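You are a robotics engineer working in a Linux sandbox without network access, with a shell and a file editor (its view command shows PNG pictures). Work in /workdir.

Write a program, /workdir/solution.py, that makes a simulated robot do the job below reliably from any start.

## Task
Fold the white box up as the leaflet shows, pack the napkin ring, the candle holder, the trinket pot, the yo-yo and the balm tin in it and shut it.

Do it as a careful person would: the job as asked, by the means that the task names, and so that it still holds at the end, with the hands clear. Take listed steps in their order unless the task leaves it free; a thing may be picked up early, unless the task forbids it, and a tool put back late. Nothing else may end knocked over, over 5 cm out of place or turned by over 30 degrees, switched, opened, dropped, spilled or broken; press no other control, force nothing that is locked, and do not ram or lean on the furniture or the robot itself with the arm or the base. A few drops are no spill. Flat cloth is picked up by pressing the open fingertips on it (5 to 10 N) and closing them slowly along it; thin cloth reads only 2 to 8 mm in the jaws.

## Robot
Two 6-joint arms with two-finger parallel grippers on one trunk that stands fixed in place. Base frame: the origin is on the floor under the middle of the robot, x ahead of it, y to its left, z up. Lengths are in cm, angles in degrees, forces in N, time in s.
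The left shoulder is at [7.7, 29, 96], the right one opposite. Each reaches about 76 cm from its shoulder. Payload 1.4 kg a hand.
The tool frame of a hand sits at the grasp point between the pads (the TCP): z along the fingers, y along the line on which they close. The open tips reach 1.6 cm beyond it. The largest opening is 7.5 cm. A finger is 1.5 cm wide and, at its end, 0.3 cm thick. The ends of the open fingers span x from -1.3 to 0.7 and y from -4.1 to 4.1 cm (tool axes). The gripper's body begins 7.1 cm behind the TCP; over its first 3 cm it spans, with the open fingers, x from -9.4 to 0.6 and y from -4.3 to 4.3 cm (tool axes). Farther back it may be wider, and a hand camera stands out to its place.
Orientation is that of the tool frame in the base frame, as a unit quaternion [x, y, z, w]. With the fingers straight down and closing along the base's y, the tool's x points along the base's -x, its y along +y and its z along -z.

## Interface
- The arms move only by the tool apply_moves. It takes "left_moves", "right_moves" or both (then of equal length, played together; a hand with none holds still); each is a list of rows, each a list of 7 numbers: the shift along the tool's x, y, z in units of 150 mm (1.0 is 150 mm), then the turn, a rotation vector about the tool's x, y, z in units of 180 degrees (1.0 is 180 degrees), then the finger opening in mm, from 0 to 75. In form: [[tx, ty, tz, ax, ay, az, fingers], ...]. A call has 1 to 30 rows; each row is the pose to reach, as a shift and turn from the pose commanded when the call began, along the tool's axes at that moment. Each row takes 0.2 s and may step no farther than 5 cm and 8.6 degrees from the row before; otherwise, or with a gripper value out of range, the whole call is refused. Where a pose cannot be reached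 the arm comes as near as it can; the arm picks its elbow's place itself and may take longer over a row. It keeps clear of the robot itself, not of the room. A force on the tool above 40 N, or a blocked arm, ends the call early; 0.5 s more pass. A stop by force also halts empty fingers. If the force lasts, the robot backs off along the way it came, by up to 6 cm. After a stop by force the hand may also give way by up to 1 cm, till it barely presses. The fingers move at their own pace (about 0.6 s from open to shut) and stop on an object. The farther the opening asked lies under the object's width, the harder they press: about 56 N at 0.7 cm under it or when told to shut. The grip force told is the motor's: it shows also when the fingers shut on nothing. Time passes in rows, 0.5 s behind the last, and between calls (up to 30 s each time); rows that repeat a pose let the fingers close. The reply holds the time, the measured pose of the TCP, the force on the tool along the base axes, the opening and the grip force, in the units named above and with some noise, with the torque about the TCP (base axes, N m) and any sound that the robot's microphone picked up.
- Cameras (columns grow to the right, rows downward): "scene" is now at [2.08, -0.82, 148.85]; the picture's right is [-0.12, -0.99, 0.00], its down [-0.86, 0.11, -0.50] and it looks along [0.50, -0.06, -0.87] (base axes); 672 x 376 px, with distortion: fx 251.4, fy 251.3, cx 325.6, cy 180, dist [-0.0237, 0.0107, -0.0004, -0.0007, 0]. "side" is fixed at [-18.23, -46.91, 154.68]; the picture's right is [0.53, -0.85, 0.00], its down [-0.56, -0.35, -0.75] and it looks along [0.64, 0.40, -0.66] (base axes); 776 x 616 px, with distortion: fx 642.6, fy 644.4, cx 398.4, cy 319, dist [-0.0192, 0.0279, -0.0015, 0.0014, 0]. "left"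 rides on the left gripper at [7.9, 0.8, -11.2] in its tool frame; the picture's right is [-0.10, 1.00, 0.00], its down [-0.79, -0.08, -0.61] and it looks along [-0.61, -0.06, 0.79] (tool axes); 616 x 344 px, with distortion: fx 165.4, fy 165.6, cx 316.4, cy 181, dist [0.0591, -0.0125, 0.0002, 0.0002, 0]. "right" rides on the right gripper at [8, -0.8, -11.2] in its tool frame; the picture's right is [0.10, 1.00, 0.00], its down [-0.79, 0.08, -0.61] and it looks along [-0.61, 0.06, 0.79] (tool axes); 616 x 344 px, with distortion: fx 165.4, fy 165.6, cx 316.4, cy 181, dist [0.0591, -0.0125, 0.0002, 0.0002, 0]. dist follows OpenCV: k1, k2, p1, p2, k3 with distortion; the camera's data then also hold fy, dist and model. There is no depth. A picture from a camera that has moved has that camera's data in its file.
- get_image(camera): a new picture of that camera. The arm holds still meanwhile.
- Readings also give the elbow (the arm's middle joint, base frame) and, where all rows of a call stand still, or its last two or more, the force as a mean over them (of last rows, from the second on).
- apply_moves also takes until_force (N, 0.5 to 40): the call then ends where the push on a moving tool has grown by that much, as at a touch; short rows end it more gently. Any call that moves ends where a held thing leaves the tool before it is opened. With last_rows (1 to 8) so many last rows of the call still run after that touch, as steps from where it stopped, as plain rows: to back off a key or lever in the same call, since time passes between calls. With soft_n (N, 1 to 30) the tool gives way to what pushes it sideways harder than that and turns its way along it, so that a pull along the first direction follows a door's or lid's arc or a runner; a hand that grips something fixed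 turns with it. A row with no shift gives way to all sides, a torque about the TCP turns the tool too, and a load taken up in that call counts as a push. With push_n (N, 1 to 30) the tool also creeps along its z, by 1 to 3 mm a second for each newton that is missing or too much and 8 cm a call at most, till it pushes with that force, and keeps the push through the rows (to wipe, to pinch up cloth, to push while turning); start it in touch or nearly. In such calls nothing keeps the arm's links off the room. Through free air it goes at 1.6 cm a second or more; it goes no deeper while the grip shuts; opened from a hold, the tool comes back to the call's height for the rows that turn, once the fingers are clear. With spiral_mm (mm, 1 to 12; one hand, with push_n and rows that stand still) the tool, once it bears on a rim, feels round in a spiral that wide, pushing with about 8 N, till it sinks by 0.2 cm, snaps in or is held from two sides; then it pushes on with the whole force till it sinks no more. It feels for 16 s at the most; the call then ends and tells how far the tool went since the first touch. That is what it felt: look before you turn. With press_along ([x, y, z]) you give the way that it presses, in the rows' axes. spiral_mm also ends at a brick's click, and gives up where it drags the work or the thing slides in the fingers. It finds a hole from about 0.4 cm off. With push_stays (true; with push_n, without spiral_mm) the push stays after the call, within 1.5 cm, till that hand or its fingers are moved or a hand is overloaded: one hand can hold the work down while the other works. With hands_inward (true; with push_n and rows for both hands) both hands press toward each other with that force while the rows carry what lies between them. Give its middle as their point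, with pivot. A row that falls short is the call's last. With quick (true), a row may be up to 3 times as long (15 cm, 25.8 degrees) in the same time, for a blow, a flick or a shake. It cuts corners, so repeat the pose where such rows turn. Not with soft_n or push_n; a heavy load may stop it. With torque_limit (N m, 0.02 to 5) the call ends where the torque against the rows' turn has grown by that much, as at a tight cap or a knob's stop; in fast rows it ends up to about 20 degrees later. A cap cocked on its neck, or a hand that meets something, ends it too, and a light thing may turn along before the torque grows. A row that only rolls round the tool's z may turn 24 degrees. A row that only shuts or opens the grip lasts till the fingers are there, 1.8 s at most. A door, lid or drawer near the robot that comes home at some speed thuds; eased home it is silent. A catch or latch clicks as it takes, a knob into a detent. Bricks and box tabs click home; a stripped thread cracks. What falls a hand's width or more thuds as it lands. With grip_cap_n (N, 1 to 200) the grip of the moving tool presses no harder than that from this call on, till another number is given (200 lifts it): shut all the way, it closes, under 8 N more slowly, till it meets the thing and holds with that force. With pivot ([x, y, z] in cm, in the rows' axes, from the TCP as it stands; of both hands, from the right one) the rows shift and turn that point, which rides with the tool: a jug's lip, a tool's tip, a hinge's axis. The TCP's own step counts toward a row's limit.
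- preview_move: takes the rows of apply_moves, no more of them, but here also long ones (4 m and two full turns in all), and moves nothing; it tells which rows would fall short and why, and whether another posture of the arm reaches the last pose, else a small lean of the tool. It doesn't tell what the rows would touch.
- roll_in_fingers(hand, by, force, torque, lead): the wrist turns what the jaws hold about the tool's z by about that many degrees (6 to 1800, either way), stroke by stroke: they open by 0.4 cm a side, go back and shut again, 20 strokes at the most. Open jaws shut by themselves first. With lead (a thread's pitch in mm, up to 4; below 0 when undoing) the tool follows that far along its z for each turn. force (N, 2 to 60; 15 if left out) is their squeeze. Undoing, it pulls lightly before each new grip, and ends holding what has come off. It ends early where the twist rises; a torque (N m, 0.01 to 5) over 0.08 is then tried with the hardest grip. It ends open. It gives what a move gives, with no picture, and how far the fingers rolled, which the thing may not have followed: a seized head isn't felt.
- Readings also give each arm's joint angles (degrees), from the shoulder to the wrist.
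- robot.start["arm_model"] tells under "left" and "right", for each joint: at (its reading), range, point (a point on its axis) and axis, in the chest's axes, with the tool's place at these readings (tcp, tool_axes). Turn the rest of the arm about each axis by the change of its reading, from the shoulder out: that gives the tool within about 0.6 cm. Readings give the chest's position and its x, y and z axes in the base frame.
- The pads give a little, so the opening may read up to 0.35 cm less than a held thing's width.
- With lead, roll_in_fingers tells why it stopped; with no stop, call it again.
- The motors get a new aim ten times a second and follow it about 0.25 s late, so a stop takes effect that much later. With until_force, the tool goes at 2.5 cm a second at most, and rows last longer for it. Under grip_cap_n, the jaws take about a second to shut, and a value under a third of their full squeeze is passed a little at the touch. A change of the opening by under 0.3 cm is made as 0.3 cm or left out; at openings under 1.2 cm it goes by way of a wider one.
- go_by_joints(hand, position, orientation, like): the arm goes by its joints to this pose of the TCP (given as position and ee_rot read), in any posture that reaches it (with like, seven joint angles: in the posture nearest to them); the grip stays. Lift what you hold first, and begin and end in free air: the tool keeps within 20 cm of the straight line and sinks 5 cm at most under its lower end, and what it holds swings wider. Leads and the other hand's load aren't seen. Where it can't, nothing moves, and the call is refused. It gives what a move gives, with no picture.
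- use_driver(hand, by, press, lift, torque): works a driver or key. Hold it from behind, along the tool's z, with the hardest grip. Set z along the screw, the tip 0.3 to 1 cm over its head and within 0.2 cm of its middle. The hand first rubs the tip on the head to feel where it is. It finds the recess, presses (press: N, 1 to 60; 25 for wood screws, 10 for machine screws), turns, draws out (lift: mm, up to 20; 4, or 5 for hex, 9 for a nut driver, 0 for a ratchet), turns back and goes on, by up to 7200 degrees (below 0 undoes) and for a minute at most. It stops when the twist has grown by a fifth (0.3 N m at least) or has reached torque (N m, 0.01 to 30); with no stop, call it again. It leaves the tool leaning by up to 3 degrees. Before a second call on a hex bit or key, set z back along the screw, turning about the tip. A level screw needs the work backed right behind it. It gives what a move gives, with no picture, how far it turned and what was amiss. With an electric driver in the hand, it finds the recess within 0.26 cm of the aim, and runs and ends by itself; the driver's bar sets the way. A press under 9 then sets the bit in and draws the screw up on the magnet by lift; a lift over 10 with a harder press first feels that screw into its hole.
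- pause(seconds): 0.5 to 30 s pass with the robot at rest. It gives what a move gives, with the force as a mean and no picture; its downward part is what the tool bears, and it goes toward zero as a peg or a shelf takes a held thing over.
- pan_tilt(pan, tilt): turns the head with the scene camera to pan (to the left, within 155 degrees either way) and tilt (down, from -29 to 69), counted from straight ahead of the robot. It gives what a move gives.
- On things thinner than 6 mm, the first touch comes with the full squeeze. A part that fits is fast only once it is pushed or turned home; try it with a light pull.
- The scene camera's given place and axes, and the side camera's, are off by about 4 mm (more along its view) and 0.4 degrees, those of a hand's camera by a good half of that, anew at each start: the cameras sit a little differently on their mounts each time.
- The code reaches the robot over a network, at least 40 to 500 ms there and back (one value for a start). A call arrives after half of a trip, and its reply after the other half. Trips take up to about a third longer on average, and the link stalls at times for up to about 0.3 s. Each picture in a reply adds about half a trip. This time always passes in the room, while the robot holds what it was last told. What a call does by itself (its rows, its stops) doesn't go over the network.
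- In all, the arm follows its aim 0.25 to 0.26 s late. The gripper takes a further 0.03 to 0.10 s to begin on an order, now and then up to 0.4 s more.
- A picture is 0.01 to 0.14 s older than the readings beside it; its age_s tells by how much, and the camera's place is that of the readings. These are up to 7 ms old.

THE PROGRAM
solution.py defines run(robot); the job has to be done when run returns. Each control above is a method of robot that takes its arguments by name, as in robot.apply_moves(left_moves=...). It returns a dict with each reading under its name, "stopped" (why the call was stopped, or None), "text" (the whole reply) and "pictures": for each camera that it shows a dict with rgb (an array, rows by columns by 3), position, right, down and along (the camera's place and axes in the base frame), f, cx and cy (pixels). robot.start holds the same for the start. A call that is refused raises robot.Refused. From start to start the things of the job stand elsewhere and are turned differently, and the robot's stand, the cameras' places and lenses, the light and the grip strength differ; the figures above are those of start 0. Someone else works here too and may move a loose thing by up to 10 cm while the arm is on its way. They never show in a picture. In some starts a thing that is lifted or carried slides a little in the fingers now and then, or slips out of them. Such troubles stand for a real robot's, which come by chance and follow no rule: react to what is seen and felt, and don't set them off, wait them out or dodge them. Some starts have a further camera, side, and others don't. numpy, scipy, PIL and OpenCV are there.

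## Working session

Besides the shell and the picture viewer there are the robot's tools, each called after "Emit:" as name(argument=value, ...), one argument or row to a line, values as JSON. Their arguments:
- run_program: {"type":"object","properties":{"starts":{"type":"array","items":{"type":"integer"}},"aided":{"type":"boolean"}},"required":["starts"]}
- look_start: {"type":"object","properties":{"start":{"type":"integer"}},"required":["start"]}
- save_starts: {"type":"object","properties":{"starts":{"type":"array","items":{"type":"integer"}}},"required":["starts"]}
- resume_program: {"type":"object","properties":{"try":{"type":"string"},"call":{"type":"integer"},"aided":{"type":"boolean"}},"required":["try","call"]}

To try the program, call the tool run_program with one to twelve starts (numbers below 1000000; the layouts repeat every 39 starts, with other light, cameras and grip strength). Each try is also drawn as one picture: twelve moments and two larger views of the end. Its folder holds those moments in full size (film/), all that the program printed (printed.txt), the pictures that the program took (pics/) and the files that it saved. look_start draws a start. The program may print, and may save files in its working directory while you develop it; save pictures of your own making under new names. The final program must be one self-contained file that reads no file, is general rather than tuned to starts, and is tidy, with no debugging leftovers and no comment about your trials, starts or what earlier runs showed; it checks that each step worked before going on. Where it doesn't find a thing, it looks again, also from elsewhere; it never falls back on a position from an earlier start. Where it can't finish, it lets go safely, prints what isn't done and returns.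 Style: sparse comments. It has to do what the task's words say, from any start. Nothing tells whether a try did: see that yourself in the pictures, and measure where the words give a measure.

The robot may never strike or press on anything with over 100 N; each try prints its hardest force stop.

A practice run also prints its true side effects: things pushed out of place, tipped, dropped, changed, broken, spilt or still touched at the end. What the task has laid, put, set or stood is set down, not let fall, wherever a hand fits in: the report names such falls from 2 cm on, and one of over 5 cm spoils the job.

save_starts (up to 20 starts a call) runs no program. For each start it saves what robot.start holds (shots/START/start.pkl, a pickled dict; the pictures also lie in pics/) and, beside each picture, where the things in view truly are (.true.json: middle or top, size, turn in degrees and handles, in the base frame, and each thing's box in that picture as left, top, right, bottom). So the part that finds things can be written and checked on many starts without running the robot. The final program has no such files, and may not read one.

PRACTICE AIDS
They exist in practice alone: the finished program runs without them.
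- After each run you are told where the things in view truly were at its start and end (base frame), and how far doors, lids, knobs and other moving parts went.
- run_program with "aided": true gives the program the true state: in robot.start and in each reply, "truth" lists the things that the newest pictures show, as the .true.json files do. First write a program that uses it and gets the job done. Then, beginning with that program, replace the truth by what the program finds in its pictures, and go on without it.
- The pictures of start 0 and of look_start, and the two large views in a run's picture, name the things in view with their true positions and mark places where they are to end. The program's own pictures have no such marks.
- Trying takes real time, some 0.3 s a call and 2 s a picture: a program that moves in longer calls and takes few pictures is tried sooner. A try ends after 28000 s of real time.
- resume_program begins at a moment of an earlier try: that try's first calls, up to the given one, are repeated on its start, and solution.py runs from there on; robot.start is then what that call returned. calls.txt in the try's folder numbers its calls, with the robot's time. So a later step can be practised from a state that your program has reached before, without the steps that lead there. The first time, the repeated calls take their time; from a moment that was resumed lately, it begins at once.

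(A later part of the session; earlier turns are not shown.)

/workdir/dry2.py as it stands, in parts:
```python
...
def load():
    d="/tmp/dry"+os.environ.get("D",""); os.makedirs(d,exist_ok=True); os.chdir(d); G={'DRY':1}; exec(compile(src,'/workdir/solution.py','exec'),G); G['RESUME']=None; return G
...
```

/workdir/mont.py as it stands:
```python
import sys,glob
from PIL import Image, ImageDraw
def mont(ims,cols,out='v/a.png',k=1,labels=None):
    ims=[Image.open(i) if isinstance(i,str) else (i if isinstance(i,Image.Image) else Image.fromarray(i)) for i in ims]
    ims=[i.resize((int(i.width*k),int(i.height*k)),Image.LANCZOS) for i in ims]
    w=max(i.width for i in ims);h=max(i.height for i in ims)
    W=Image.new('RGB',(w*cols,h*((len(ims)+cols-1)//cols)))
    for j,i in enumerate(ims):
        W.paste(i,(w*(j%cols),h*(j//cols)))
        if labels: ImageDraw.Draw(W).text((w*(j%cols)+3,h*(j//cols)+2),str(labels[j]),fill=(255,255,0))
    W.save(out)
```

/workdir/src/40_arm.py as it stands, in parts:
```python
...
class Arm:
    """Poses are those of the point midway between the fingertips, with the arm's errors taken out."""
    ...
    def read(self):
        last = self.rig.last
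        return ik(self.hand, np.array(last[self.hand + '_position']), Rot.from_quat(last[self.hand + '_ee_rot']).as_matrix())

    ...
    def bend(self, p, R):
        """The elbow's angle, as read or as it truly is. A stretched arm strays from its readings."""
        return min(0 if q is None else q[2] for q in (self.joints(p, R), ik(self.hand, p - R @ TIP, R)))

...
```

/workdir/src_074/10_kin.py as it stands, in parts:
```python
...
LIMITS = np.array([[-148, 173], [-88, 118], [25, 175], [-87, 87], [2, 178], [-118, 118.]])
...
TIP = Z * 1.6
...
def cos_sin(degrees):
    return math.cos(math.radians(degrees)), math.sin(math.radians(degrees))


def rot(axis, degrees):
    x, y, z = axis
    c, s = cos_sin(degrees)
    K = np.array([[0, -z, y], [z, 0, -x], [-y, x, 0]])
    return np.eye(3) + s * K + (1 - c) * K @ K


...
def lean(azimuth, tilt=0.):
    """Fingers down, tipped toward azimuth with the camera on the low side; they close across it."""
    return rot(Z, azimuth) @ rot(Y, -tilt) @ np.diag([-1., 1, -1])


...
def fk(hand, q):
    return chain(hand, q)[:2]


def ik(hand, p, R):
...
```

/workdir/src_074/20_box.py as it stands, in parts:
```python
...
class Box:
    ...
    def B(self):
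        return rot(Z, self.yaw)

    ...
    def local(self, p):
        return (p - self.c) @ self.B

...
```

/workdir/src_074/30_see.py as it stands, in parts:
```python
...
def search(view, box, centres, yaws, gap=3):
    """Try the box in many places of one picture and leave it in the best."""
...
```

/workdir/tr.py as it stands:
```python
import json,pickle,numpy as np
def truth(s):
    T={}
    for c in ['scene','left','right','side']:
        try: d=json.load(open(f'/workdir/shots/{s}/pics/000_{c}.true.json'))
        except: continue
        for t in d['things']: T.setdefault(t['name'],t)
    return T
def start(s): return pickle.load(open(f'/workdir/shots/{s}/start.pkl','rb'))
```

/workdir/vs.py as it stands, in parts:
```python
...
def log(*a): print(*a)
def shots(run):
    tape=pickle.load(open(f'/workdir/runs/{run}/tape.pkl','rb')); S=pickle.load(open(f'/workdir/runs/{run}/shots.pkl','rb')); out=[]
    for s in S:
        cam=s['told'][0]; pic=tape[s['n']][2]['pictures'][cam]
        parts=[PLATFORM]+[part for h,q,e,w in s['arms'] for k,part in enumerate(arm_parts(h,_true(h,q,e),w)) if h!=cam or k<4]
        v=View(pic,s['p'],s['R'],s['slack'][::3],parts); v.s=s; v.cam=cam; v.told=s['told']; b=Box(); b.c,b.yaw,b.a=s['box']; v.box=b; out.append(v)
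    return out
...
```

```bash
cd /workdir && cat src/10_kin.py | sed -n 1,79p | grep -n "def lean" -A12; grep -n "def arm_parts" -A22 src/*.py | cut -d- -f3- | cut -c1-190; cat > t33.py <<'EOF'
from vs import *
import sys,re
for run in sys.argv[2:]:
    L=open(f'/workdir/runs/{run}/log.txt').read(); a=int(re.search(r'== sweep '+sys.argv[1]+r' #(\d+)',L).group(1))
    tape=pickle.load(open(f'/workdir/runs/{run}/tape.pkl','rb')); S=pickle.load(open(f'/workdir/runs/{run}/shots.pkl','rb'))
    s=[x for x in S if x['n']>a][0]; box=Box(); box.c,box.yaw,box.a=s['box']; E={h:e for h,q,e,w in s['arms']}
    print(run,E['left'][:6].round(1)); k=0
    for i in range(s['n']+1,s['n']+14):
        name,kw,r=tape[i]
        if name!='apply_moves': continue
        k+=1
        if k<3 or k>7: continue
        h='left'; q=ik(h,np.array(r[h+'_position']),Rot.from_quat(r[h+'_ee_rot']).as_matrix()); p,R=fk(h,q+E[h][:6]); z=box.B.T@R[:,2]
        T={t['name'][10:]:t.get('now') for t in r.get('truth',[])}
        print('  ',i,box.local(p+R@TIP+E[h][6:9]).round(2),'tilt xz',np.degrees(np.arctan2(-z[0],-z[2])).round(1),'q',q.round(0),T.get({'side R':'right side','wing R':'right lid wing'}[sys.argv[1]]))
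EOF
python3 t33.py "side R" 076_start1044 075_start174 075_start160 075_start158 076_start1009; python3 -c "
from vs import *
print(LIMITS)"
```

```text
33:def lean(azimuth, tilt=0.):
34-    """Fingers down, tipped toward azimuth with the camera on the low side; they close across it."""
35-    return rot(Z, azimuth) @ rot(Y, -tilt) @ np.diag([-1., 1, -1])
36-
37-
38-def roll(degrees, tilt=0.):
39-    """Fingers closing along y, their tips swung toward +y."""
40-    return rot(X, degrees) @ lean(0, tilt)
41-
42-
43-def chain(hand, q):
44-    """The TCP's pose, and each joint's place and axis."""
45-    s = SIDE[hand]
src/30_see.py:20:def arm_parts(hand, q, width):
    """Convex lumps that together cover an arm."""
    p, R, joints, axes = chain(hand, q)
    side = SIDE[hand]
    finger = FINGER + Y * width / 2
    tool = [finger, finger * [1, -1, 1], cuboid(np.linspace(-9.4, .8, 6), (-4.6, 0, 4.6), (-10.5, -7.1)),
            tube((-4.4, 0, -10), (-4.4, 0, -21), 3.6),
            cuboid((6.6, 10.2), (.8 * side - 1.8, .8 * side + 1.8), (-13.8, -10.2)),
            tube((-1, 0, -15), (8, .8 * side, -12.5), 1)]
    elbow = joints[2]
    bend = elbow + rot(Z, -side * q[0]) @ rot(Y, q[1] + q[2] - 90) @ [2, 0, 6]
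    links = [tube(joints[1] - Z * 6, elbow, 3.8), tube(elbow * 1.4 - bend * .4, bend * 1.4 - elbow * .4, 4.8),
             tube(bend, joints[3], 3.6), tube(joints[3], joints[4], 3.6), tube(joints[4], joints[4] + side * axes[4] * 9, 3.3)]
    return [part @ R.T + p for part in tool] + links


class View:
    """A picture, its camera's pose and what the robot itself hides in it."""

    def __init__(self, picture, p, R, slack, parts=()):
        self.rgb = picture['rgb'].astype(np.float32)
        self.p, self.R, self.slack = p, R, np.repeat(slack, 3)
        self.f = np.array([picture['f'], picture.get('fy', picture['f'])])
076_start1044 [ 0.1 -0.4  0.4 -4.6  0.2 -0.3]
   340 [14.08  0.03  0.51] tilt xz 0.4 q [  4.  68.  51.  66.  59. -88.] 15.4
   341 [12.81  0.02  0.35] tilt xz 3.0 q [  4.  68.  52.  68.  59. -88.] 15.2
   342 [12.52  0.07  1.34] tilt xz 4.2 q [  4.  67.  50.  71.  59. -88.] 26.2
   343 [11.28  0.1   2.31] tilt xz 11.2 q [  4.  76.  31.  88.  59. -86.] 20.3
   344 [10.14  0.19  3.22] tilt xz 12.3 q [  3.  72.  38.  87.  59. -86.] 20.3
075_start174 [ 0.6 -0.5  0.5 -5.1  1.4 -0.4]
   183 [14.35  0.03  0.57] tilt xz 0.4 q [  8.  68.  49.  64.  57. -82.] 16.8
   184 [12.54 -0.02  1.22] tilt xz 3.8 q [  8.  67.  51.  67.  57. -81.] 25.8
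   185 [10.48  0.18  2.38] tilt xz 13.1 q [  8.  76.  31.  87.  57. -81.] 21.1
   186 [9.89 0.02 3.9 ] tilt xz 13.2 q [  8.  72.  35.  87.  56. -79.] 21.1
   187 [ 8.83 -0.09  4.47] tilt xz 14.8 q [  8.  70.  39.  87.  56. -79.] 21.1
075_start160 [-0.1 -0.4  0.9 -1.  -0.4 -1.4]
   264 [12.88  0.06  0.82] tilt xz 2.8 q [  4.  58.  69.  54.  59. -84.] 24.6
   265 [12.24  0.13  1.94] tilt xz 8.1 q [  4.  61.  60.  65.  59. -83.] 34.2
   266 [11.5   0.05  2.81] tilt xz 12.3 q [  4.  64.  53.  73.  59. -84.] 45.9
   267 [10.86  0.06  3.37] tilt xz 14.9 q [  4.  65.  50.  78.  59. -84.] 54.8
   268 [10.03  0.05  3.88] tilt xz 16.4 q [  4.  65.  51.  79.  58. -84.] 65.5
075_start158 [-0.2 -0.4  0.8  0.5 -0.6  0.4]
   261 [13.    0.29  0.57] tilt xz 3.1 q [  8.  57.  71.  49.  59. -80.] 19.1
   262 [12.47  0.34  1.65] tilt xz 6.4 q [  8.  58.  66.  56.  59. -80.] 25.9
   263 [11.99  0.37  2.54] tilt xz 10.9 q [  8.  62.  58.  66.  59. -80.] 36.1
   264 [11.3   0.36  3.28] tilt xz 13.8 q [  8.  63.  54.  71.  58. -81.] 47.1
   265 [10.61  0.28  3.84] tilt xz 16.5 q [  8.  64.  51.  75.  58. -81.] 56.7
076_start1009 [-0.9 -0.5  0.8 -0.  -3.2 -2.2]
   280 [12.9   0.06  0.5 ] tilt xz 3.2 q [  8.  58.  69.  52.  62. -80.] 15.7
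   281 [12.64 -0.02  0.45] tilt xz 3.7 q [  8.  58.  69.  52.  62. -80.] 15.9
   282 [12.28 -0.    1.49] tilt xz 4.4 q [  8.  57.  69.  54.  62. -80.] 27.7
   283 [11.48  0.13  2.53] tilt xz 11.1 q [  8.  62.  57.  68.  62. -80.] 42.7
   284 [11.11  0.16  3.34] tilt xz 13.5 q [  8.  63.  53.  73.  61. -80.] 48.9
[[-148.  173.]
 [ -88.  118.]
 [  25.  175.]
 [ -87.   87.]
 [   2.  178.]
 [-118.  118.]]
```

```bash
cd /workdir && cat > t34.py <<'EOF'
from vs import *
import sys
class R_: last=None
for run in sys.argv[1:]:
    S=pickle.load(open(f'/workdir/runs/{run}/shots.pkl','rb')); E={h:e for h,q,e,w in S[-1]['arms']}
    a=Arm.__new__(Arm); a.hand='left'; a.error=E['left']; print(run,a.error[:6].round(1))
    for y,cx,L,r in ((18,7.65,5.12,4.1),(21,7.65,5.12,4.1),(21,7.2,4.3,3.2)):
      for x in (37.5,39,40.5):
        o=[]
        for ang,tilts in ((25,(3,)),(40,(10,6,3)),(55,(14,10,6)),(70,(18,12,8)),(100,(18,))):
            c,s=cos_sin(min(ang,90)); p=np.array([x+cx+L*c+.45,y,74.15+L*(s-1)+r])
            o.append(f'{ang}: '+' '.join(f"{a.bend(p,rot(Y,-t)@lean(-90,31)):3.0f}" if 0 else f"{a.bend(p,rot(np.cross(Z,X),t)@lean(-90,31)):3.0f}" for t in tilts))
        print('  ',y,L,x,' | '.join(o))
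EOF
python3 t34.py 076_start1044 075_start174 075_start160
```

```text
076_start1044 [ 0.1 -0.4  0.4 -4.6  0.2 -0.3]
   18 5.12 37.5 25:  70 | 40:  57  66  73 | 55:  52  62  71 | 70:  48  63  72 | 100:  59
   18 5.12 39 25:  62 | 40:  47  58  65 | 55:  40  53  63 | 70:  34  55  64 | 100:  50
   18 5.12 40.5 25:  54 | 40:  33  49  57 | 55:   0  42  55 | 70:   0  44  56 | 100:  37
   21 5.12 37.5 25:  70 | 40:  57  67  73 | 55:  52  62  71 | 70:  48  64  72 | 100:  59
   21 5.12 39 25:  63 | 40:  47  59  66 | 55:  41  53  63 | 70:  35  55  65 | 100:  50
   21 5.12 40.5 25:  54 | 40:  33  49  57 | 55:   0  42  55 | 70:   0  44  56 | 100:  37
   21 4.3 37.5 25:  76 | 40:  64  72  78 | 55:  58  67  75 | 70:  54  68  76 | 100:  62
   21 4.3 39 25:  69 | 40:  55  65  71 | 55:  49  60  68 | 70:  43  60  69 | 100:  54
   21 4.3 40.5 25:  61 | 40:  44  56  64 | 55:  35  50  61 | 70:  24  51  61 | 100:  43
075_start174 [ 0.6 -0.5  0.5 -5.1  1.4 -0.4]
   18 5.12 37.5 25:  68 | 40:  55  65  71 | 55:  50  60  69 | 70:  46  62  70 | 100:  57
   18 5.12 39 25:  61 | 40:  45  57  64 | 55:  37  51  62 | 70:  31  53  63 | 100:  48
   18 5.12 40.5 25:  52 | 40:  28  47  56 | 55:   0  39  53 | 70:   0  42  54 | 100:  33
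   21 5.12 37.5 25:  69 | 40:  56  65  71 | 55:  50  61  69 | 70:  46  62  70 | 100:  58
   21 5.12 39 25:  61 | 40:  45  57  64 | 55:  38  52  62 | 70:  31  53  63 | 100:  48
   21 5.12 40.5 25:  52 | 40:  29  47  56 | 55:   0  40  53 | 70:   0  42  55 | 100:  34
   21 4.3 37.5 25:  74 | 40:  62  71  76 | 55:  57  66  74 | 70:  52  66  74 | 100:  61
   21 4.3 39 25:  67 | 40:  53  63  70 | 55:  47  58  67 | 70:  41  58  67 | 100:  52
   21 4.3 40.5 25:  60 | 40:  42  55  62 | 55:  32  48  59 | 70:   0  49  60 | 100:  40
075_start160 [-0.1 -0.4  0.9 -1.  -0.4 -1.4]
   18 5.12 37.5 25:  78 | 40:  67  75  80 | 55:  63  71  78 | 70:  60  72  79 | 100:  68
   18 5.12 39 25:  71 | 40:  59  68  74 | 55:  54  64  72 | 70:  50  65  73 | 100:  61
   18 5.12 40.5 25:  64 | 40:  49  60  67 | 55:  43  55  65 | 70:  38  57  66 | 100:  52
   21 5.12 37.5 25:  78 | 40:  67  75  80 | 55:  63  71  78 | 70:  60  72  79 | 100:  69
   21 5.12 39 25:  71 | 40:  59  68  74 | 55:  54  64  72 | 70:  51  65  73 | 100:  61
   21 5.12 40.5 25:  64 | 40:  50  60  67 | 55:  43  55  65 | 70:  39  57  66 | 100:  52
   21 4.3 37.5 25:  83 | 40:  72  80  85 | 55:  68  75  82 | 70:  64  76  83 | 100:  71
   21 4.3 39 25:  77 | 40:  65  73  79 | 55:  60  69  76 | 70:  56  69  77 | 100:  64
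   21 4.3 40.5 25:  70 | 40:  57  66  72 | 55:  51  61  70 | 70:  46  62  70 | 100:  56
```

```bash
cd /workdir && awk '/== pick balm/{f=1} f' runs/076_start1110/log.txt | grep -v "scan\|^  File\|^    [a-z~^]" | cut -c1-135 | sed -n 1,16p; grep "inside" runs/076_start1110/log.txt | tail -5 | cut -c1-120;  awk '/== tuck/{f=1} f' runs/076_start1110/log.txt | grep -v "scan\|^  File\|^    [a-z~^]" | cut -d'|' -f1 | cut -c1-100 | uniq | head -90
```

```text
== pick balm tin right 22 33 #330 t=597 real=761
   #332 right balm tin [ 53.14 -11.12  74.  ] 0.88 err [-0.26 -0.02] in box [ 14.3 -19.1   0.7] tilt 0
     gripped | r [ 14.19 -18.98   1.01] e[0.06 0.07 0.11] F[-1.0, -1.2, 1.8] w4.64 17.6 
== pack balm tin #335 t=608 real=768
     carry | r [ 12.23 -14.85   4.04] e[ 0.17  0.06 -0.06] F[-2.9, -1.1, -1.0] w4.64 17.3 
  !! stopped in row 15 (right hand): the held thing left the tool; the commanded pose is now the measured one
     carry | r [2.39 4.69 7.46] e[ 0.09  0.09 -0.04] F[-5.0, -3.8, 0.1] w0.0 37.9 
  FAILED Moved('the balm tin has slipped out')
   #345 look s 0.99/284 moved 0.01 [39.1   7.99] -0.2 err [-0.   -0.01] -0.2
   #347 look r 0.92/135 moved 0.04 [39.1   7.98] -0.1 err [-0.   -0.02] -0.1
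   #347 inside balm tin [43.9   8.87 74.3 ] 0.70 err [0.1  0.17] in box [4.7 0.7 1.1] tilt 0
== pick yo-yo right 12 33 #347 t=632 real=792
   #349 right yo-yo [ 50.22 -20.7   74.  ] 0.70 err [-0.28 -0.2 ] in box [ 11.4 -28.5   1. ] tilt 0
     gripped | r [ 11.27 -28.54   1.07] e[ 0.08  0.12 -0.03] F[-1.5, 0.4, 1.9] w4.84 14.6 
== pack yo-yo #352 t=644 real=801
     carry | r [  7.5  -14.53   4.35] e[0.14 0.04 0.05] F[-4.8, -2.9, 0.9] w4.84 15.0 
   #407 inside trinket pot [36.12  5.14 74.3 ] 0.43 err [ 0.32 -0.06] in box [-3.9 -3.2  1.3] tilt 0
   #407 inside balm tin [44.84  9.   74.3 ] 0.77 err [-0.06  0.1 ] in box [5.2 0.5 1.1] tilt 0
   #407 inside yo-yo [43.66 13.51 74.3 ] 0.83 err [-0.04 -0.09] in box [4.  5.2 1.3] tilt 0
   #407 inside candle holder [36.15 12.04 74.3 ] 0.66 err [-0.05  0.24] in box [-3.5  3.4  1.2] tilt 0
   #407 inside napkin ring [43.92  4.5  74.3 ] 0.51 err [0.12 0.1 ] in box [ 4.1 -4.   1.2] tilt 0
== tuck #577 t=1076 real=1376
     e34 f49 back 90.5 lid 56.0 flap 49.8 
     e34 f75 back 89.7 lid 59.0 flap 68.8 
     e34 f95 back 89.9 lid 58.7 flap 92.2 
     e34 f112 back 90.1 lid 57.8 flap 109.6 
     e22 f110 back 90.0 lid 64.8 flap 121.0 
     e17 f107 back 90.5 lid 70.2 flap 120.0 
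     e14 f104 back 90.5 lid 74.2 flap 119.8 
     e12 f102 back 90.5 lid 76.9 flap 118.1 
     let go back 87.2 lid 80.9 flap 93.4 
     down back 89.5 lid 79.0 flap 96.1 
== press #589 t=1105 real=1415
     z8.8 back 90.3 lid 78.2 flap 97.1 
     z8 back 90.4 lid 78.2 flap 97.2 
     z7.2 back 88.6 lid 80.5 flap 94.9 
     pressed back 90.5 lid 78.2 flap 97.2 
  FAILED Failed('something is under the lid')
   lid 267 47 (47.8) 46 (45.4) 69 (70.3)
   lid 131 59 (47.8) 28 (45.4) 21 (70.3)
== steady right -3.600000000000001 -3.3000000000000007 #605 t=1142 real=1458
   #607 look r 0.82/133 moved 0.15 [38.97 -1.31] -0.4 err [-0.13 -0.01] 0.6
     holds 
== raise #610 t=1151 real=1465
     up back 68.4 lid 52.4 
== over #615 t=1165 real=1485
     (85, 25, 60, 6.6) back 69.7 lid 52.4 
     (90, 42, 56, 6.6) back 82.1 lid 54.7 
     (90, 55, 47, 6) back 88.8 lid 57.3 
   lid 87 87 (89.0) 65 (61.6) 21 (70.2)
   lid 94 87 (89.0) 64 (61.6) 21 (70.2)
== tuck #627 t=1189 real=1522
     e29 f21 back 87.8 lid 63.2 flap 70.2 
     e29 f75 back 85.4 lid 63.7 flap 83.5 
     e29 f95 back 83.7 lid 65.8 flap 90.4 
     e29 f112 back 84.6 lid 70.3 flap 89.6 
     e22 f110 back 85.9 lid 77.6 flap 83.5 
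     e17 f107 back 86.0 lid 78.6 flap 76.7 
     e14 f104 back 86.3 lid 80.5 flap 71.3 
     e12 f102 back 86.6 lid 81.5 flap 69.7 
     let go back 90.5 lid 78.4 flap 70.2 
     down back 90.5 lid 78.9 flap 70.2 
== press #639 t=1218 real=1565
     z8.8 back 90.5 lid 82.3 flap 58.9 
     z8 back 90.5 lid 82.4 flap 58.2 
     z7.2 back 90.5 lid 82.6 flap 57.7 
     z6.5 back 90.2 lid 84.7 flap 46.8 
     z5.9 back 90.0 lid 86.8 flap 30.7 
     z5.3 back 89.8 lid 88.6 flap 6.8 
     pressed back 89.8 lid 88.6 flap 6.8 
   lid 204 50 (89.7) 52 (79.5) 30 (28.3)
   lid 202 50 (89.7) 52 (79.5) 30 (28.3)
  FAILED Failed('the lid does not stay shut')
   lid 194 50 (89.7) 52 (53.0) 30 (28.3)
== steady right -3.600000000000001 -3.3000000000000007 #661 t=1267 real=1627
   #663 look r 0.79/129 moved 0.12 [38.9  -1.56] -1.3 err [-0.1   0.04] 0.7
     holds 
== raise #666 t=1277 real=1637
     up back 64.8 lid 58.2 
== over #671 t=1291 real=1660
     (85, 25, 60, 6.6) back 65.1 lid 58.0 
     (90, 42, 56, 6.6) back 79.2 lid 57.5 
     (90, 55, 47, 6) back 84.0 lid 63.6 
   lid 200.20000000000002 88 (86.0) 63 (64.4) 28 (28.3)
   lid 204.60000000000002 88 (86.0) 63 (64.4) 28 (28.3)
== tuck #683 t=1315 real=1687
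     e30 f28 back 84.0 lid 66.6 flap 28.9 
     e30 f75 back 85.2 lid 72.5 flap 41.4 
     e30 f95 back 85.6 lid 74.9 flap 39.6 
     e30 f112 back 85.8 lid 76.6 flap 39.6 
     e22 f110 back 86.7 lid 83.6 flap 39.4 
     e17 f107 back 87.2 lid 88.1 flap 39.4 
     e14 f104 back 87.3 lid 90.0 flap 20.1 
     e12 f102 back 87.4 lid 90.8 flap 8.9 
     let go back 87.3 lid 86.0 flap 29.9 
     down back 90.5 lid 86.1 flap 33.5 
== press #695 t=1344 real=1733
     z8.8 back 90.5 lid 86.1 flap 33.5 
     z8 back 90.5 lid 86.1 flap 33.5 
     z7.2 back 90.5 lid 86.1 flap 33.5 
     z6.5 back 90.5 lid 86.1 flap 33.5 
     z5.9 back 90.2 lid 87.5 flap 18.7 
     z5.3 back 89.8 lid 88.7 flap 6.6 
     pressed back 89.8 lid 88.7 flap 6.6 
   lid 184 51 (89.0) 52 (79.2) 30 (27.4)
   lid 183 51 (89.0) 52 (79.2) 30 (27.4)
  FAILED Failed('the lid does not stay shut')
   lid 197 51 (89.0) 52 (53.6) 29 (27.4)
== steady right -3.600000000000001 -3.3000000000000007 #717 t=1393 real=1794
   #719 look r 0.80/130 moved 0.14 [39.04 -1.62] -1.1 err [-0.16  0.08] -0.1
     holds 
```

```bash
cd /workdir; cp -r src src_076; wc src/*; cat src/70_fold.py
```

```text
    33    119    764 src/00_head.py
    79    440   2676 src/10_kin.py
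    84    478   3554 src/20_box.py
   281   2029  14076 src/30_see.py
    79    573   4403 src/35_room.py
   149    837   6508 src/40_arm.py
   160   1131   9476 src/50_rig.py
   231   1492  12185 src/60_hands.py
   268   1897  14504 src/70_fold.py
   182   1231   9602 src/74_pack.py
   166   1055   9154 src/77_close.py
   224   1072   9949 src/80_main.py
    51    241   3730 src/99_dev.py
  1987  12595 100581 total
# ---------------------------------------------------------------- folding

# name: a point on the crease, the panel's length, how far out a finger pushes it, its stiffness, how far behind it one is planted
HINGES = {'side L': ((-7.65, 0), 5.12, 4.1, .5, .05), 'side R': ((7.65, 0), 5.12, 4.1, .5, .1),
          'wing L': ((-7.2, 20.5), 4.3, 3.2, .42, 0), 'wing R': ((7.2, 20.5), 4.3, 3.2, .42, -.05),
          'inner': ((0, -13.69), 5.06, 4.1, .5, .15), 'flap': ((0, 27.8), 4.25, 3.2, .42, .1)}
LEAST_PRY = {**dict.fromkeys(HINGES, 14), 'inner': 24}
EAR_AZIMUTHS = {'back ear L': (-71, -82), 'back ear R': (-75, -88), 'front ear L': (90, 90), 'front ear R': (72, 86)}


def crease_moment(stiffness, angle):
    return stiffness * (.43 * angle + 5.7)


def ears_of(name):
    return [child for child in PANELS if PANELS[child][0] == name]


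class Folder(Hands):
    """The folds. Card keeps a little over half of the angle it was bent to, so each is bent far over."""

    def outward(self, name):
        return self.box.B @ np.cross(Z, PANELS[name][2])

    def pry(self, name):
        """Pinch a flat panel between its edge and a fingertip planted behind its crease, and roll it up."""
        arm, box, (at, length, *_, inset) = self.left, self.box, HINGES[name]
        DEV.step('pry ' + name, name, *ears_of(name))  #D

        def pose(angle, width, up=0.):
            out = self.outward(name)
            A = rot(np.cross(out, Z), angle)
            return box.at(*at, CARD + up) - out * inset + A @ out * width / 2, A @ box.B @ lean(-90 if at[0] else 0)

        def plant(width):
            arm.contact = TIP - Y * np.sign(at[0] or at[1]) * width / 2

        wide = length + 1.05
        self.hover(arm, *pose(-3.5, wide), grip=10 * wide, height=7.5)
        for _ in range(7):
            self.check_box('left')
            arm.move(pose(-3.5, wide, 1), grip=10 * wide, step=2, hold=2, cap=12)
            arm.true_up()
            arm.move(pose(-3.5, wide), step=.4)
            plant(wide)
            arm.press(26)
            arm.move(pose(-3.5, length + .15), grip=0, hold=8)
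            DEV.say('shut', name, arms=[arm])  #D
            width = arm.width
            plant(width)
            for angle in (15, 30, 44):
                arm.move(pose(angle, width), turn=2.5, hold=1)
                DEV.say(angle, name, arms=[arm])  #D
                held = arm.width > length - 1.2
                if not held:
                    arm.move(pose(angle, width, 1), force=NOTHING, hold=1)
                    break
            box.a[name] = 18 + .7 * box.a[name] if held else max(box.a[name], angle / 5)
            arm.move(grip=75, force=NOTHING, hold=3)
            arm.trim, arm.contact = np.zeros(6), TIP
            arm.move(pose(angle * .7, 7.5, 2.5), pose(-3.5, 7.5, 7.2), hold=1)
            DEV.say(f'reckoned {box.a[name]:.0f}', name, arms=[arm])  #D
            if box.a[name] > LEAST_PRY[name]:
                return
            # the jaws' width has told how far from the crease the fingertip stood
            inset = np.clip(inset + np.clip(length - .25 - width, -.4, .4) * (not held), -.5, 1.1)
        raise Failed(f'the {name} does not come up')

    def sweep(self, name, peak, hardest):
        """Push a raised panel over to peak with shut fingertips, while the other hand holds the box."""
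        arm, box, (at, length, _, stiffness, _) = self.left, self.box, HINGES[name]
        DEV.step('sweep ' + name, name, *ears_of(name))  #D

        def tip(angle):
            c, s = cos_sin(angle)
            if angle <= 90:
                return crease + out * (length * c + .45) + Z * (length * (s - 1) + r)
            v = r - .3 * min(1, (angle - 90) / 20)
            return crease + out * (v * c + .45 * s) + Z * (v * s - .45 * c)

        def hand(angle):
            if name == 'flap':
                return box.B @ roll(-18, 20)
            return rot(np.cross(Z, out), np.interp(angle, [25, 40, 70], [3, 10, 18])) @ box.B @ lean(-90, 31)

        def reached():
            p = arm.pose()[0] - crease - .02 * arm.force
            x, z = p @ out, p[2]
            by_edge = np.arccos(np.clip((x - .45) / length, -1, 1))
            return np.degrees(max(by_edge, (np.arctan2(z, x) + 1) % (2 * np.pi) - 1 + np.arcsin(.45 / max(1, np.hypot(x, z)))))

        def push(angle):
            c, s = cos_sin(angle)
            lever = np.interp(angle, [75, 95], [length * (s + .15 * c), r])
            size = extra + max(np.interp(angle - start, [0, 25, 45], least), 2.5 + crease_moment(stiffness, angle) / lever)
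            return size * (-out if angle < 90 else Z * c - out * s)

        def aim():
            return (self.outward(name), box.at(at[0], at[1] + 2 * ('wing' in name), CARD / 2), box.a[name],
                    max(HINGES[name][2], length * (1 - cos_sin(box.a[name])[1]) + .4))

        out, crease, start, r = aim()
        self.hover(arm, tip(start) + out * 1.4, hand(start), grip=0)
        self.check_box('left', loose={name: (0, 110), **{ear: (-60, 10) for ear in ears_of(name) if box.a[ear] < -8}})
        out, crease, start, r = aim()
        if start < 8:
            return
        # only friction lifts the edge at first, and the stretched arm's own friction eats much of a pull
        least = (11, 11, 8) if out[0] > .5 else (4, 8, 8)
        arm.move((tip(start) + out * 1.4 + Z * .8, hand(start)), step=2, hold=2, cap=200)
        arm.true_up()
        arm.to(tip(start) + out * 1.4, step=.6, hold=1)
        up, extra, angle, now = np.clip(arm.aim[0][2] - arm.pose()[0][2], -.5, .5) * .7, 0, start, start
        arm.to(tip(start) + Z * up, step=.5, force=-out * 2)
        arm.move(force=push(start), hold=2)
        DEV.say(f'{angle:.0f} est {reached():.0f} f {np.linalg.norm(arm.force):.1f}', name, arms=[arm])  #D
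        for _ in range(30):
            angle = min(max(angle + 13, now + 5), max(angle + 4, now + 25), peak)
            arm.move((tip(angle) + Z * up, hand(angle)), step=.35, turn=3, force=push(angle), hold=1)
            now = reached()
            DEV.say(f'{angle:.0f} est {now:.0f} f {np.linalg.norm(arm.force):.1f}', name, arms=[arm])  #D
            if now > peak - (3 if angle < 170 else 10) or np.linalg.norm(arm.force) > hardest:
                break
            if angle < 105:
                up = np.clip(up - .5 * (arm.pose()[0] - tip(angle))[2], -.8, .8)
            if angle - now > 12 or angle == peak:
                extra += 1.5 if angle < 140 else 4
            if now - angle > 8:
                extra = max(-3, extra - 1.5)
        rest = min(95, peak * .55)
        arm.move(*((tip(a), hand(a)) for a in np.arange(angle - 8, rest, -8)), (tip(rest) + out * .6 + Z * 4, hand(rest)), force=NOTHING)
        box.a.update({name: .57 * (now - 10), **{ear: -40 for ear in ears_of(name)}})
        self.hover(arm, crease + out * 3 + box.B @ Y * 8 * (name != 'flap'), hand(25), grip=75, height=11)
        self.look('left', loose={name: (0, 110), **{ear: (-60, 10) for ear in ears_of(name)}})

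    def fold_ear(self, arm, name, gap):
        """One finger swings an ear in past the side wall, then the jaws squeeze the two together."""
        box, sx, sy = self.box, 1 if name.endswith('R') else -1, 1 if name.startswith('back') else -1
        DEV.step('ear ' + name, name, PANELS[name][0])  #D

        def hand(angle):
            return box.B @ lean(np.interp(angle, [60, 150], EAR_AZIMUTHS[name]), 44)

        def pose(angle, aside=0., up=0.):
            c, s = cos_sin(angle)
            x, y = 7.65 - 4.4 * s + c * np.interp(angle, [90, 120], [1, .2]) + aside, 7.57 + 4.4 * c + .7 * s
            width, R = np.clip(9.6 - x, 0, 7.5), hand(angle)
            z = np.interp(angle, [30, 115, 140], [1.35, 3.3, 3.5]) + up
            return box.at(sx * x, sy * y, z) + R[:, 1] * np.sign(R[0, 1]) * sx * width / 2, R, width * 10

        def pinch(width, outer=8.1, z=3.3):
            return box.at(sx * (outer - width / 2), sy * 3.77, z), hand(160), width * 10

        self.hover(arm, box.at(sx * 9, sy * 11, 1), hand(0), grip=0)
        self.check_box(arm.hand, loose={name: (-60, 110)})
        angle = box.a[name] - 22
        arm.move(pose(angle, 1.3, 5.5), pose(angle, 1.3), pose(angle), step=2, hold=1, cap=200)
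        for end in (40, 100, 140):
            if end > angle:
                c, s = cos_sin(end)
                arm.move(*map(pose, np.linspace(angle, end, int((end - angle) / 8) + 2)[1:]),
                         force=-box.B @ [sx * c, sy * s, 0] * (1 + end / 70), hold=1)
                angle = end
                DEV.say(end, name, PANELS[name][0], arms=[arm])  #D
        arm.move(*map(pinch, (4, 3.3, 2.7, 2.1, gap)), force=NOTHING, hold=3)
        DEV.say('pinch', name, PANELS[name][0], arms=[arm])  #D
        arm.move(*(pinch(*v) for v in ((2.5, 7.8), (3.5, 7.6), (4.5, 7.5), (5.5, 7.5, 3.8), (6, 7.5, 4.5), (6, 7.5, 5.5), (6, 7.5, 7.5))))
        box.a[name] = 88
        self.hover(arm, box.at(sx * 4, sy * 8, 1), hand(0), grip=75, height=11)
        self.look(arm.hand, loose={name: (-60, 110)})

    def ease_out(self, name):
        """A side wall that leans in would stand in the way of the front wall's top."""
        arm, box, sx, R = self.right, self.box, 1 if name.endswith('R') else -1, lean(80, 43)
        DEV.step('ease ' + name, name)  #D
        for far in (7.2, 7.45, 7.7):
            if box.a[name] > 89.7:
                self.hover(arm, *box.pose(sx * 5.3, -3.2, 4.3, R), grip=0, height=10.5)
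                arm.move(box.pose(sx * 5.3, -3.2, 4.3, R), step=1.5, hold=2)
                arm.true_up()
                arm.to(box.at(.33 + sx * far, -3.2, 4.1), step=.5, hold=2)
                DEV.say('out', name, arms=[arm])  #D
                arm.to(box.at(sx * 5.3, -3.2, 4.3), step=.7)
                self.look_at_sides()

    def look_at_sides(self):
        self.hover(self.right, *self.box.pose(0, -9, 0, lean(85, 40)), height=11)
        self.look('right', loose={'side L': (70, 96), 'side R': (70, 96)})

    def roll_front(self):
        """Scoop up the front wall and roll its inner half down over the ears; the jaws end up pinching both."""
        arm, box, x = self.right, self.box, -2.3
        DEV.step('front', 'front', 'rim', 'inner', 'front ear L', 'front ear R')  #D

        def pose(front, over, r, swing, width):
            R = box.B @ roll(swing, 40)
            p = box.on('inner', x, -13.69 - r, -.2, front=front, rim=over / 2, inner=over / 2)
            return p - R[:, 1] * (width / 2 + .25 * np.clip((110 - over) / 40, 0, 1)), R, width * 10

        def behind(y, z, swing=60, width=7.5):
            R = box.B @ roll(swing, 40)
            return box.at(x, y, z) + R[:, 1] * width / 2, R, width * 10

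        flat = box.a['front'] < 20
        self.hover(arm, *(box.pose(x, -20.5, 0, roll(30, 40)) if flat else behind(-17, 1.8)[:2]), grip=0 if flat else 75)
        self.check_box('right', loose={'front': (-4, 100), 'inner': (0, 125)})
        if flat:
            if box.a['inner'] < LEAST_PRY['inner'] - 2:
                raise Failed('the inner wall lies too flat')
            arm.move(box.pose(x, -20.5, 1.9, roll(30, 40)), step=2, hold=2, cap=200)
            arm.true_up()
            arm.move(box.pose(x, -20.5, 1.3, roll(30, 40)), box.pose(x, -18, 1.3, roll(30, 40)), step=.7)
            stages = [(0, 28, 3.9, 30, 0, 0), (14, 48, 3.5, 30, 0, 0), (45, 52, 3.3, 32, 2, 0), (80, 50, 3.2, 38, 5.3, 0),
                      (90, 85, 3.4, 35, 6.2, 0), (90, 110, 3.6, 25, 5.2, 0), (90, 135, 3.6, 12, 3.7, 0)]
        else:
            # once it has been rolled it stands half up, and is caught from behind
            arm.move(behind(-17, 1.8), step=2, hold=2, cap=200)
            arm.true_up()
            arm.move(behind(-11, 2), step=.8)
            arm.move(behind(-8.1, 3.4, 60, 6.3), step=.5, hold=2, cap=12, force=box.B @ Y * 6)
            arm.move(*(behind(*v) for v in np.linspace((-8.1, 3.4, 60, 6.3), (-8.1, 3, 42, 5), 7)[1:]), hold=2, force=box.B @ Y * 7)
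            stages = [(90, 85, 3.4, 42, 5, 7), (90, 110, 3.6, 27, 4.7, 5), (90, 135, 3.6, 12, 3.7, 0)]
        for a, b in zip(stages, stages[1:]):
            arm.move(*(pose(*v) for v in np.linspace(a[:5], b[:5], 6)[1:]), hold=2, cap=12, force=box.B @ Y * b[5])
            DEV.say(b, 'front', 'rim', 'inner', arms=[arm])  #D
        arm.move((*box.pose(x, -6.6, 2.8, roll(5, 40)), 37), (*box.pose(x, -7.1, 2.7, roll(2, 40)), 0),
                 box.pose(x, -7.6, 2.6, roll(0, 40)), step=.2, hold=6)
        DEV.say('shut', 'front', 'rim', 'inner', arms=[arm])  #D
        if not .5 < arm.width < 3.3:
            raise Failed('the front wall does not roll over')

    def seat_tabs(self):
        """Press on the front wall's top while the jaws ease and squeeze it, till the tabs click home."""
        left, right, box, x, R = self.left, self.right, self.box, -2.3, rot(Y, 4) @ lean(-90, 4)
        DEV.step('seat', 'front', 'rim', 'inner', 'front ear L', 'front ear R')  #D
        self.heard = ''
        right.to(box.at(x, -7.4, 2.5), grip=14, hold=5, cap=200)
        left.move(force=NOTHING, hold=1)
        left.move(*((box.at(*p), left.aim[1]) for p in ((1.2, 5.3, 5), (4, 7.5, 8.5), (7, 5, 9.5))),
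                  box.pose(7, 4, 9.5, R), box.pose(5.6, -7.35, 7.2, R), hold=2)
        left.true_up()
        left.to(box.at(5.6, -7.35, 5.6), step=.3)
        left.press(26, hold=4)
        DEV.say('press', 'front', 'rim', 'inner')  #D
        for _ in range(5):
            clicked = self.heard.count('click') >= 2
            left.press(3, hold=2)
            right.to(box.at(x, -7.6, 2.2), grip=8.5, hold=6)
            DEV.say('close', 'front', 'rim', 'inner')  #D
            left.press(30, hold=4)
            DEV.say('press', 'front', 'rim', 'inner')  #D
            right.move(grip=12.5, hold=6)
            DEV.say('ease', 'front', 'rim', 'inner')  #D
            if clicked:
                left.top_up(29)
                DEV.say('top up', 'front', 'rim', 'inner', arms=[left])  #D
                break
        left.move(force=NOTHING, hold=1)
        left.move(box.pose(5.6, -7.35, 7.5, R), box.pose(7, 4, 11, R))
        if 'click' not in self.heard:
            raise Failed('the tabs did not click')
        self.locked, self.loose = True, {}
        box.a.update({name: 90 for name in ('front', 'rim', 'inner', 'side L', 'side R', 'front ear L', 'front ear R')})
        right.move(grip=35, hold=4)
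        DEV.say('open', 'front', 'rim', 'inner')  #D
        self.rise(right, 10)
```

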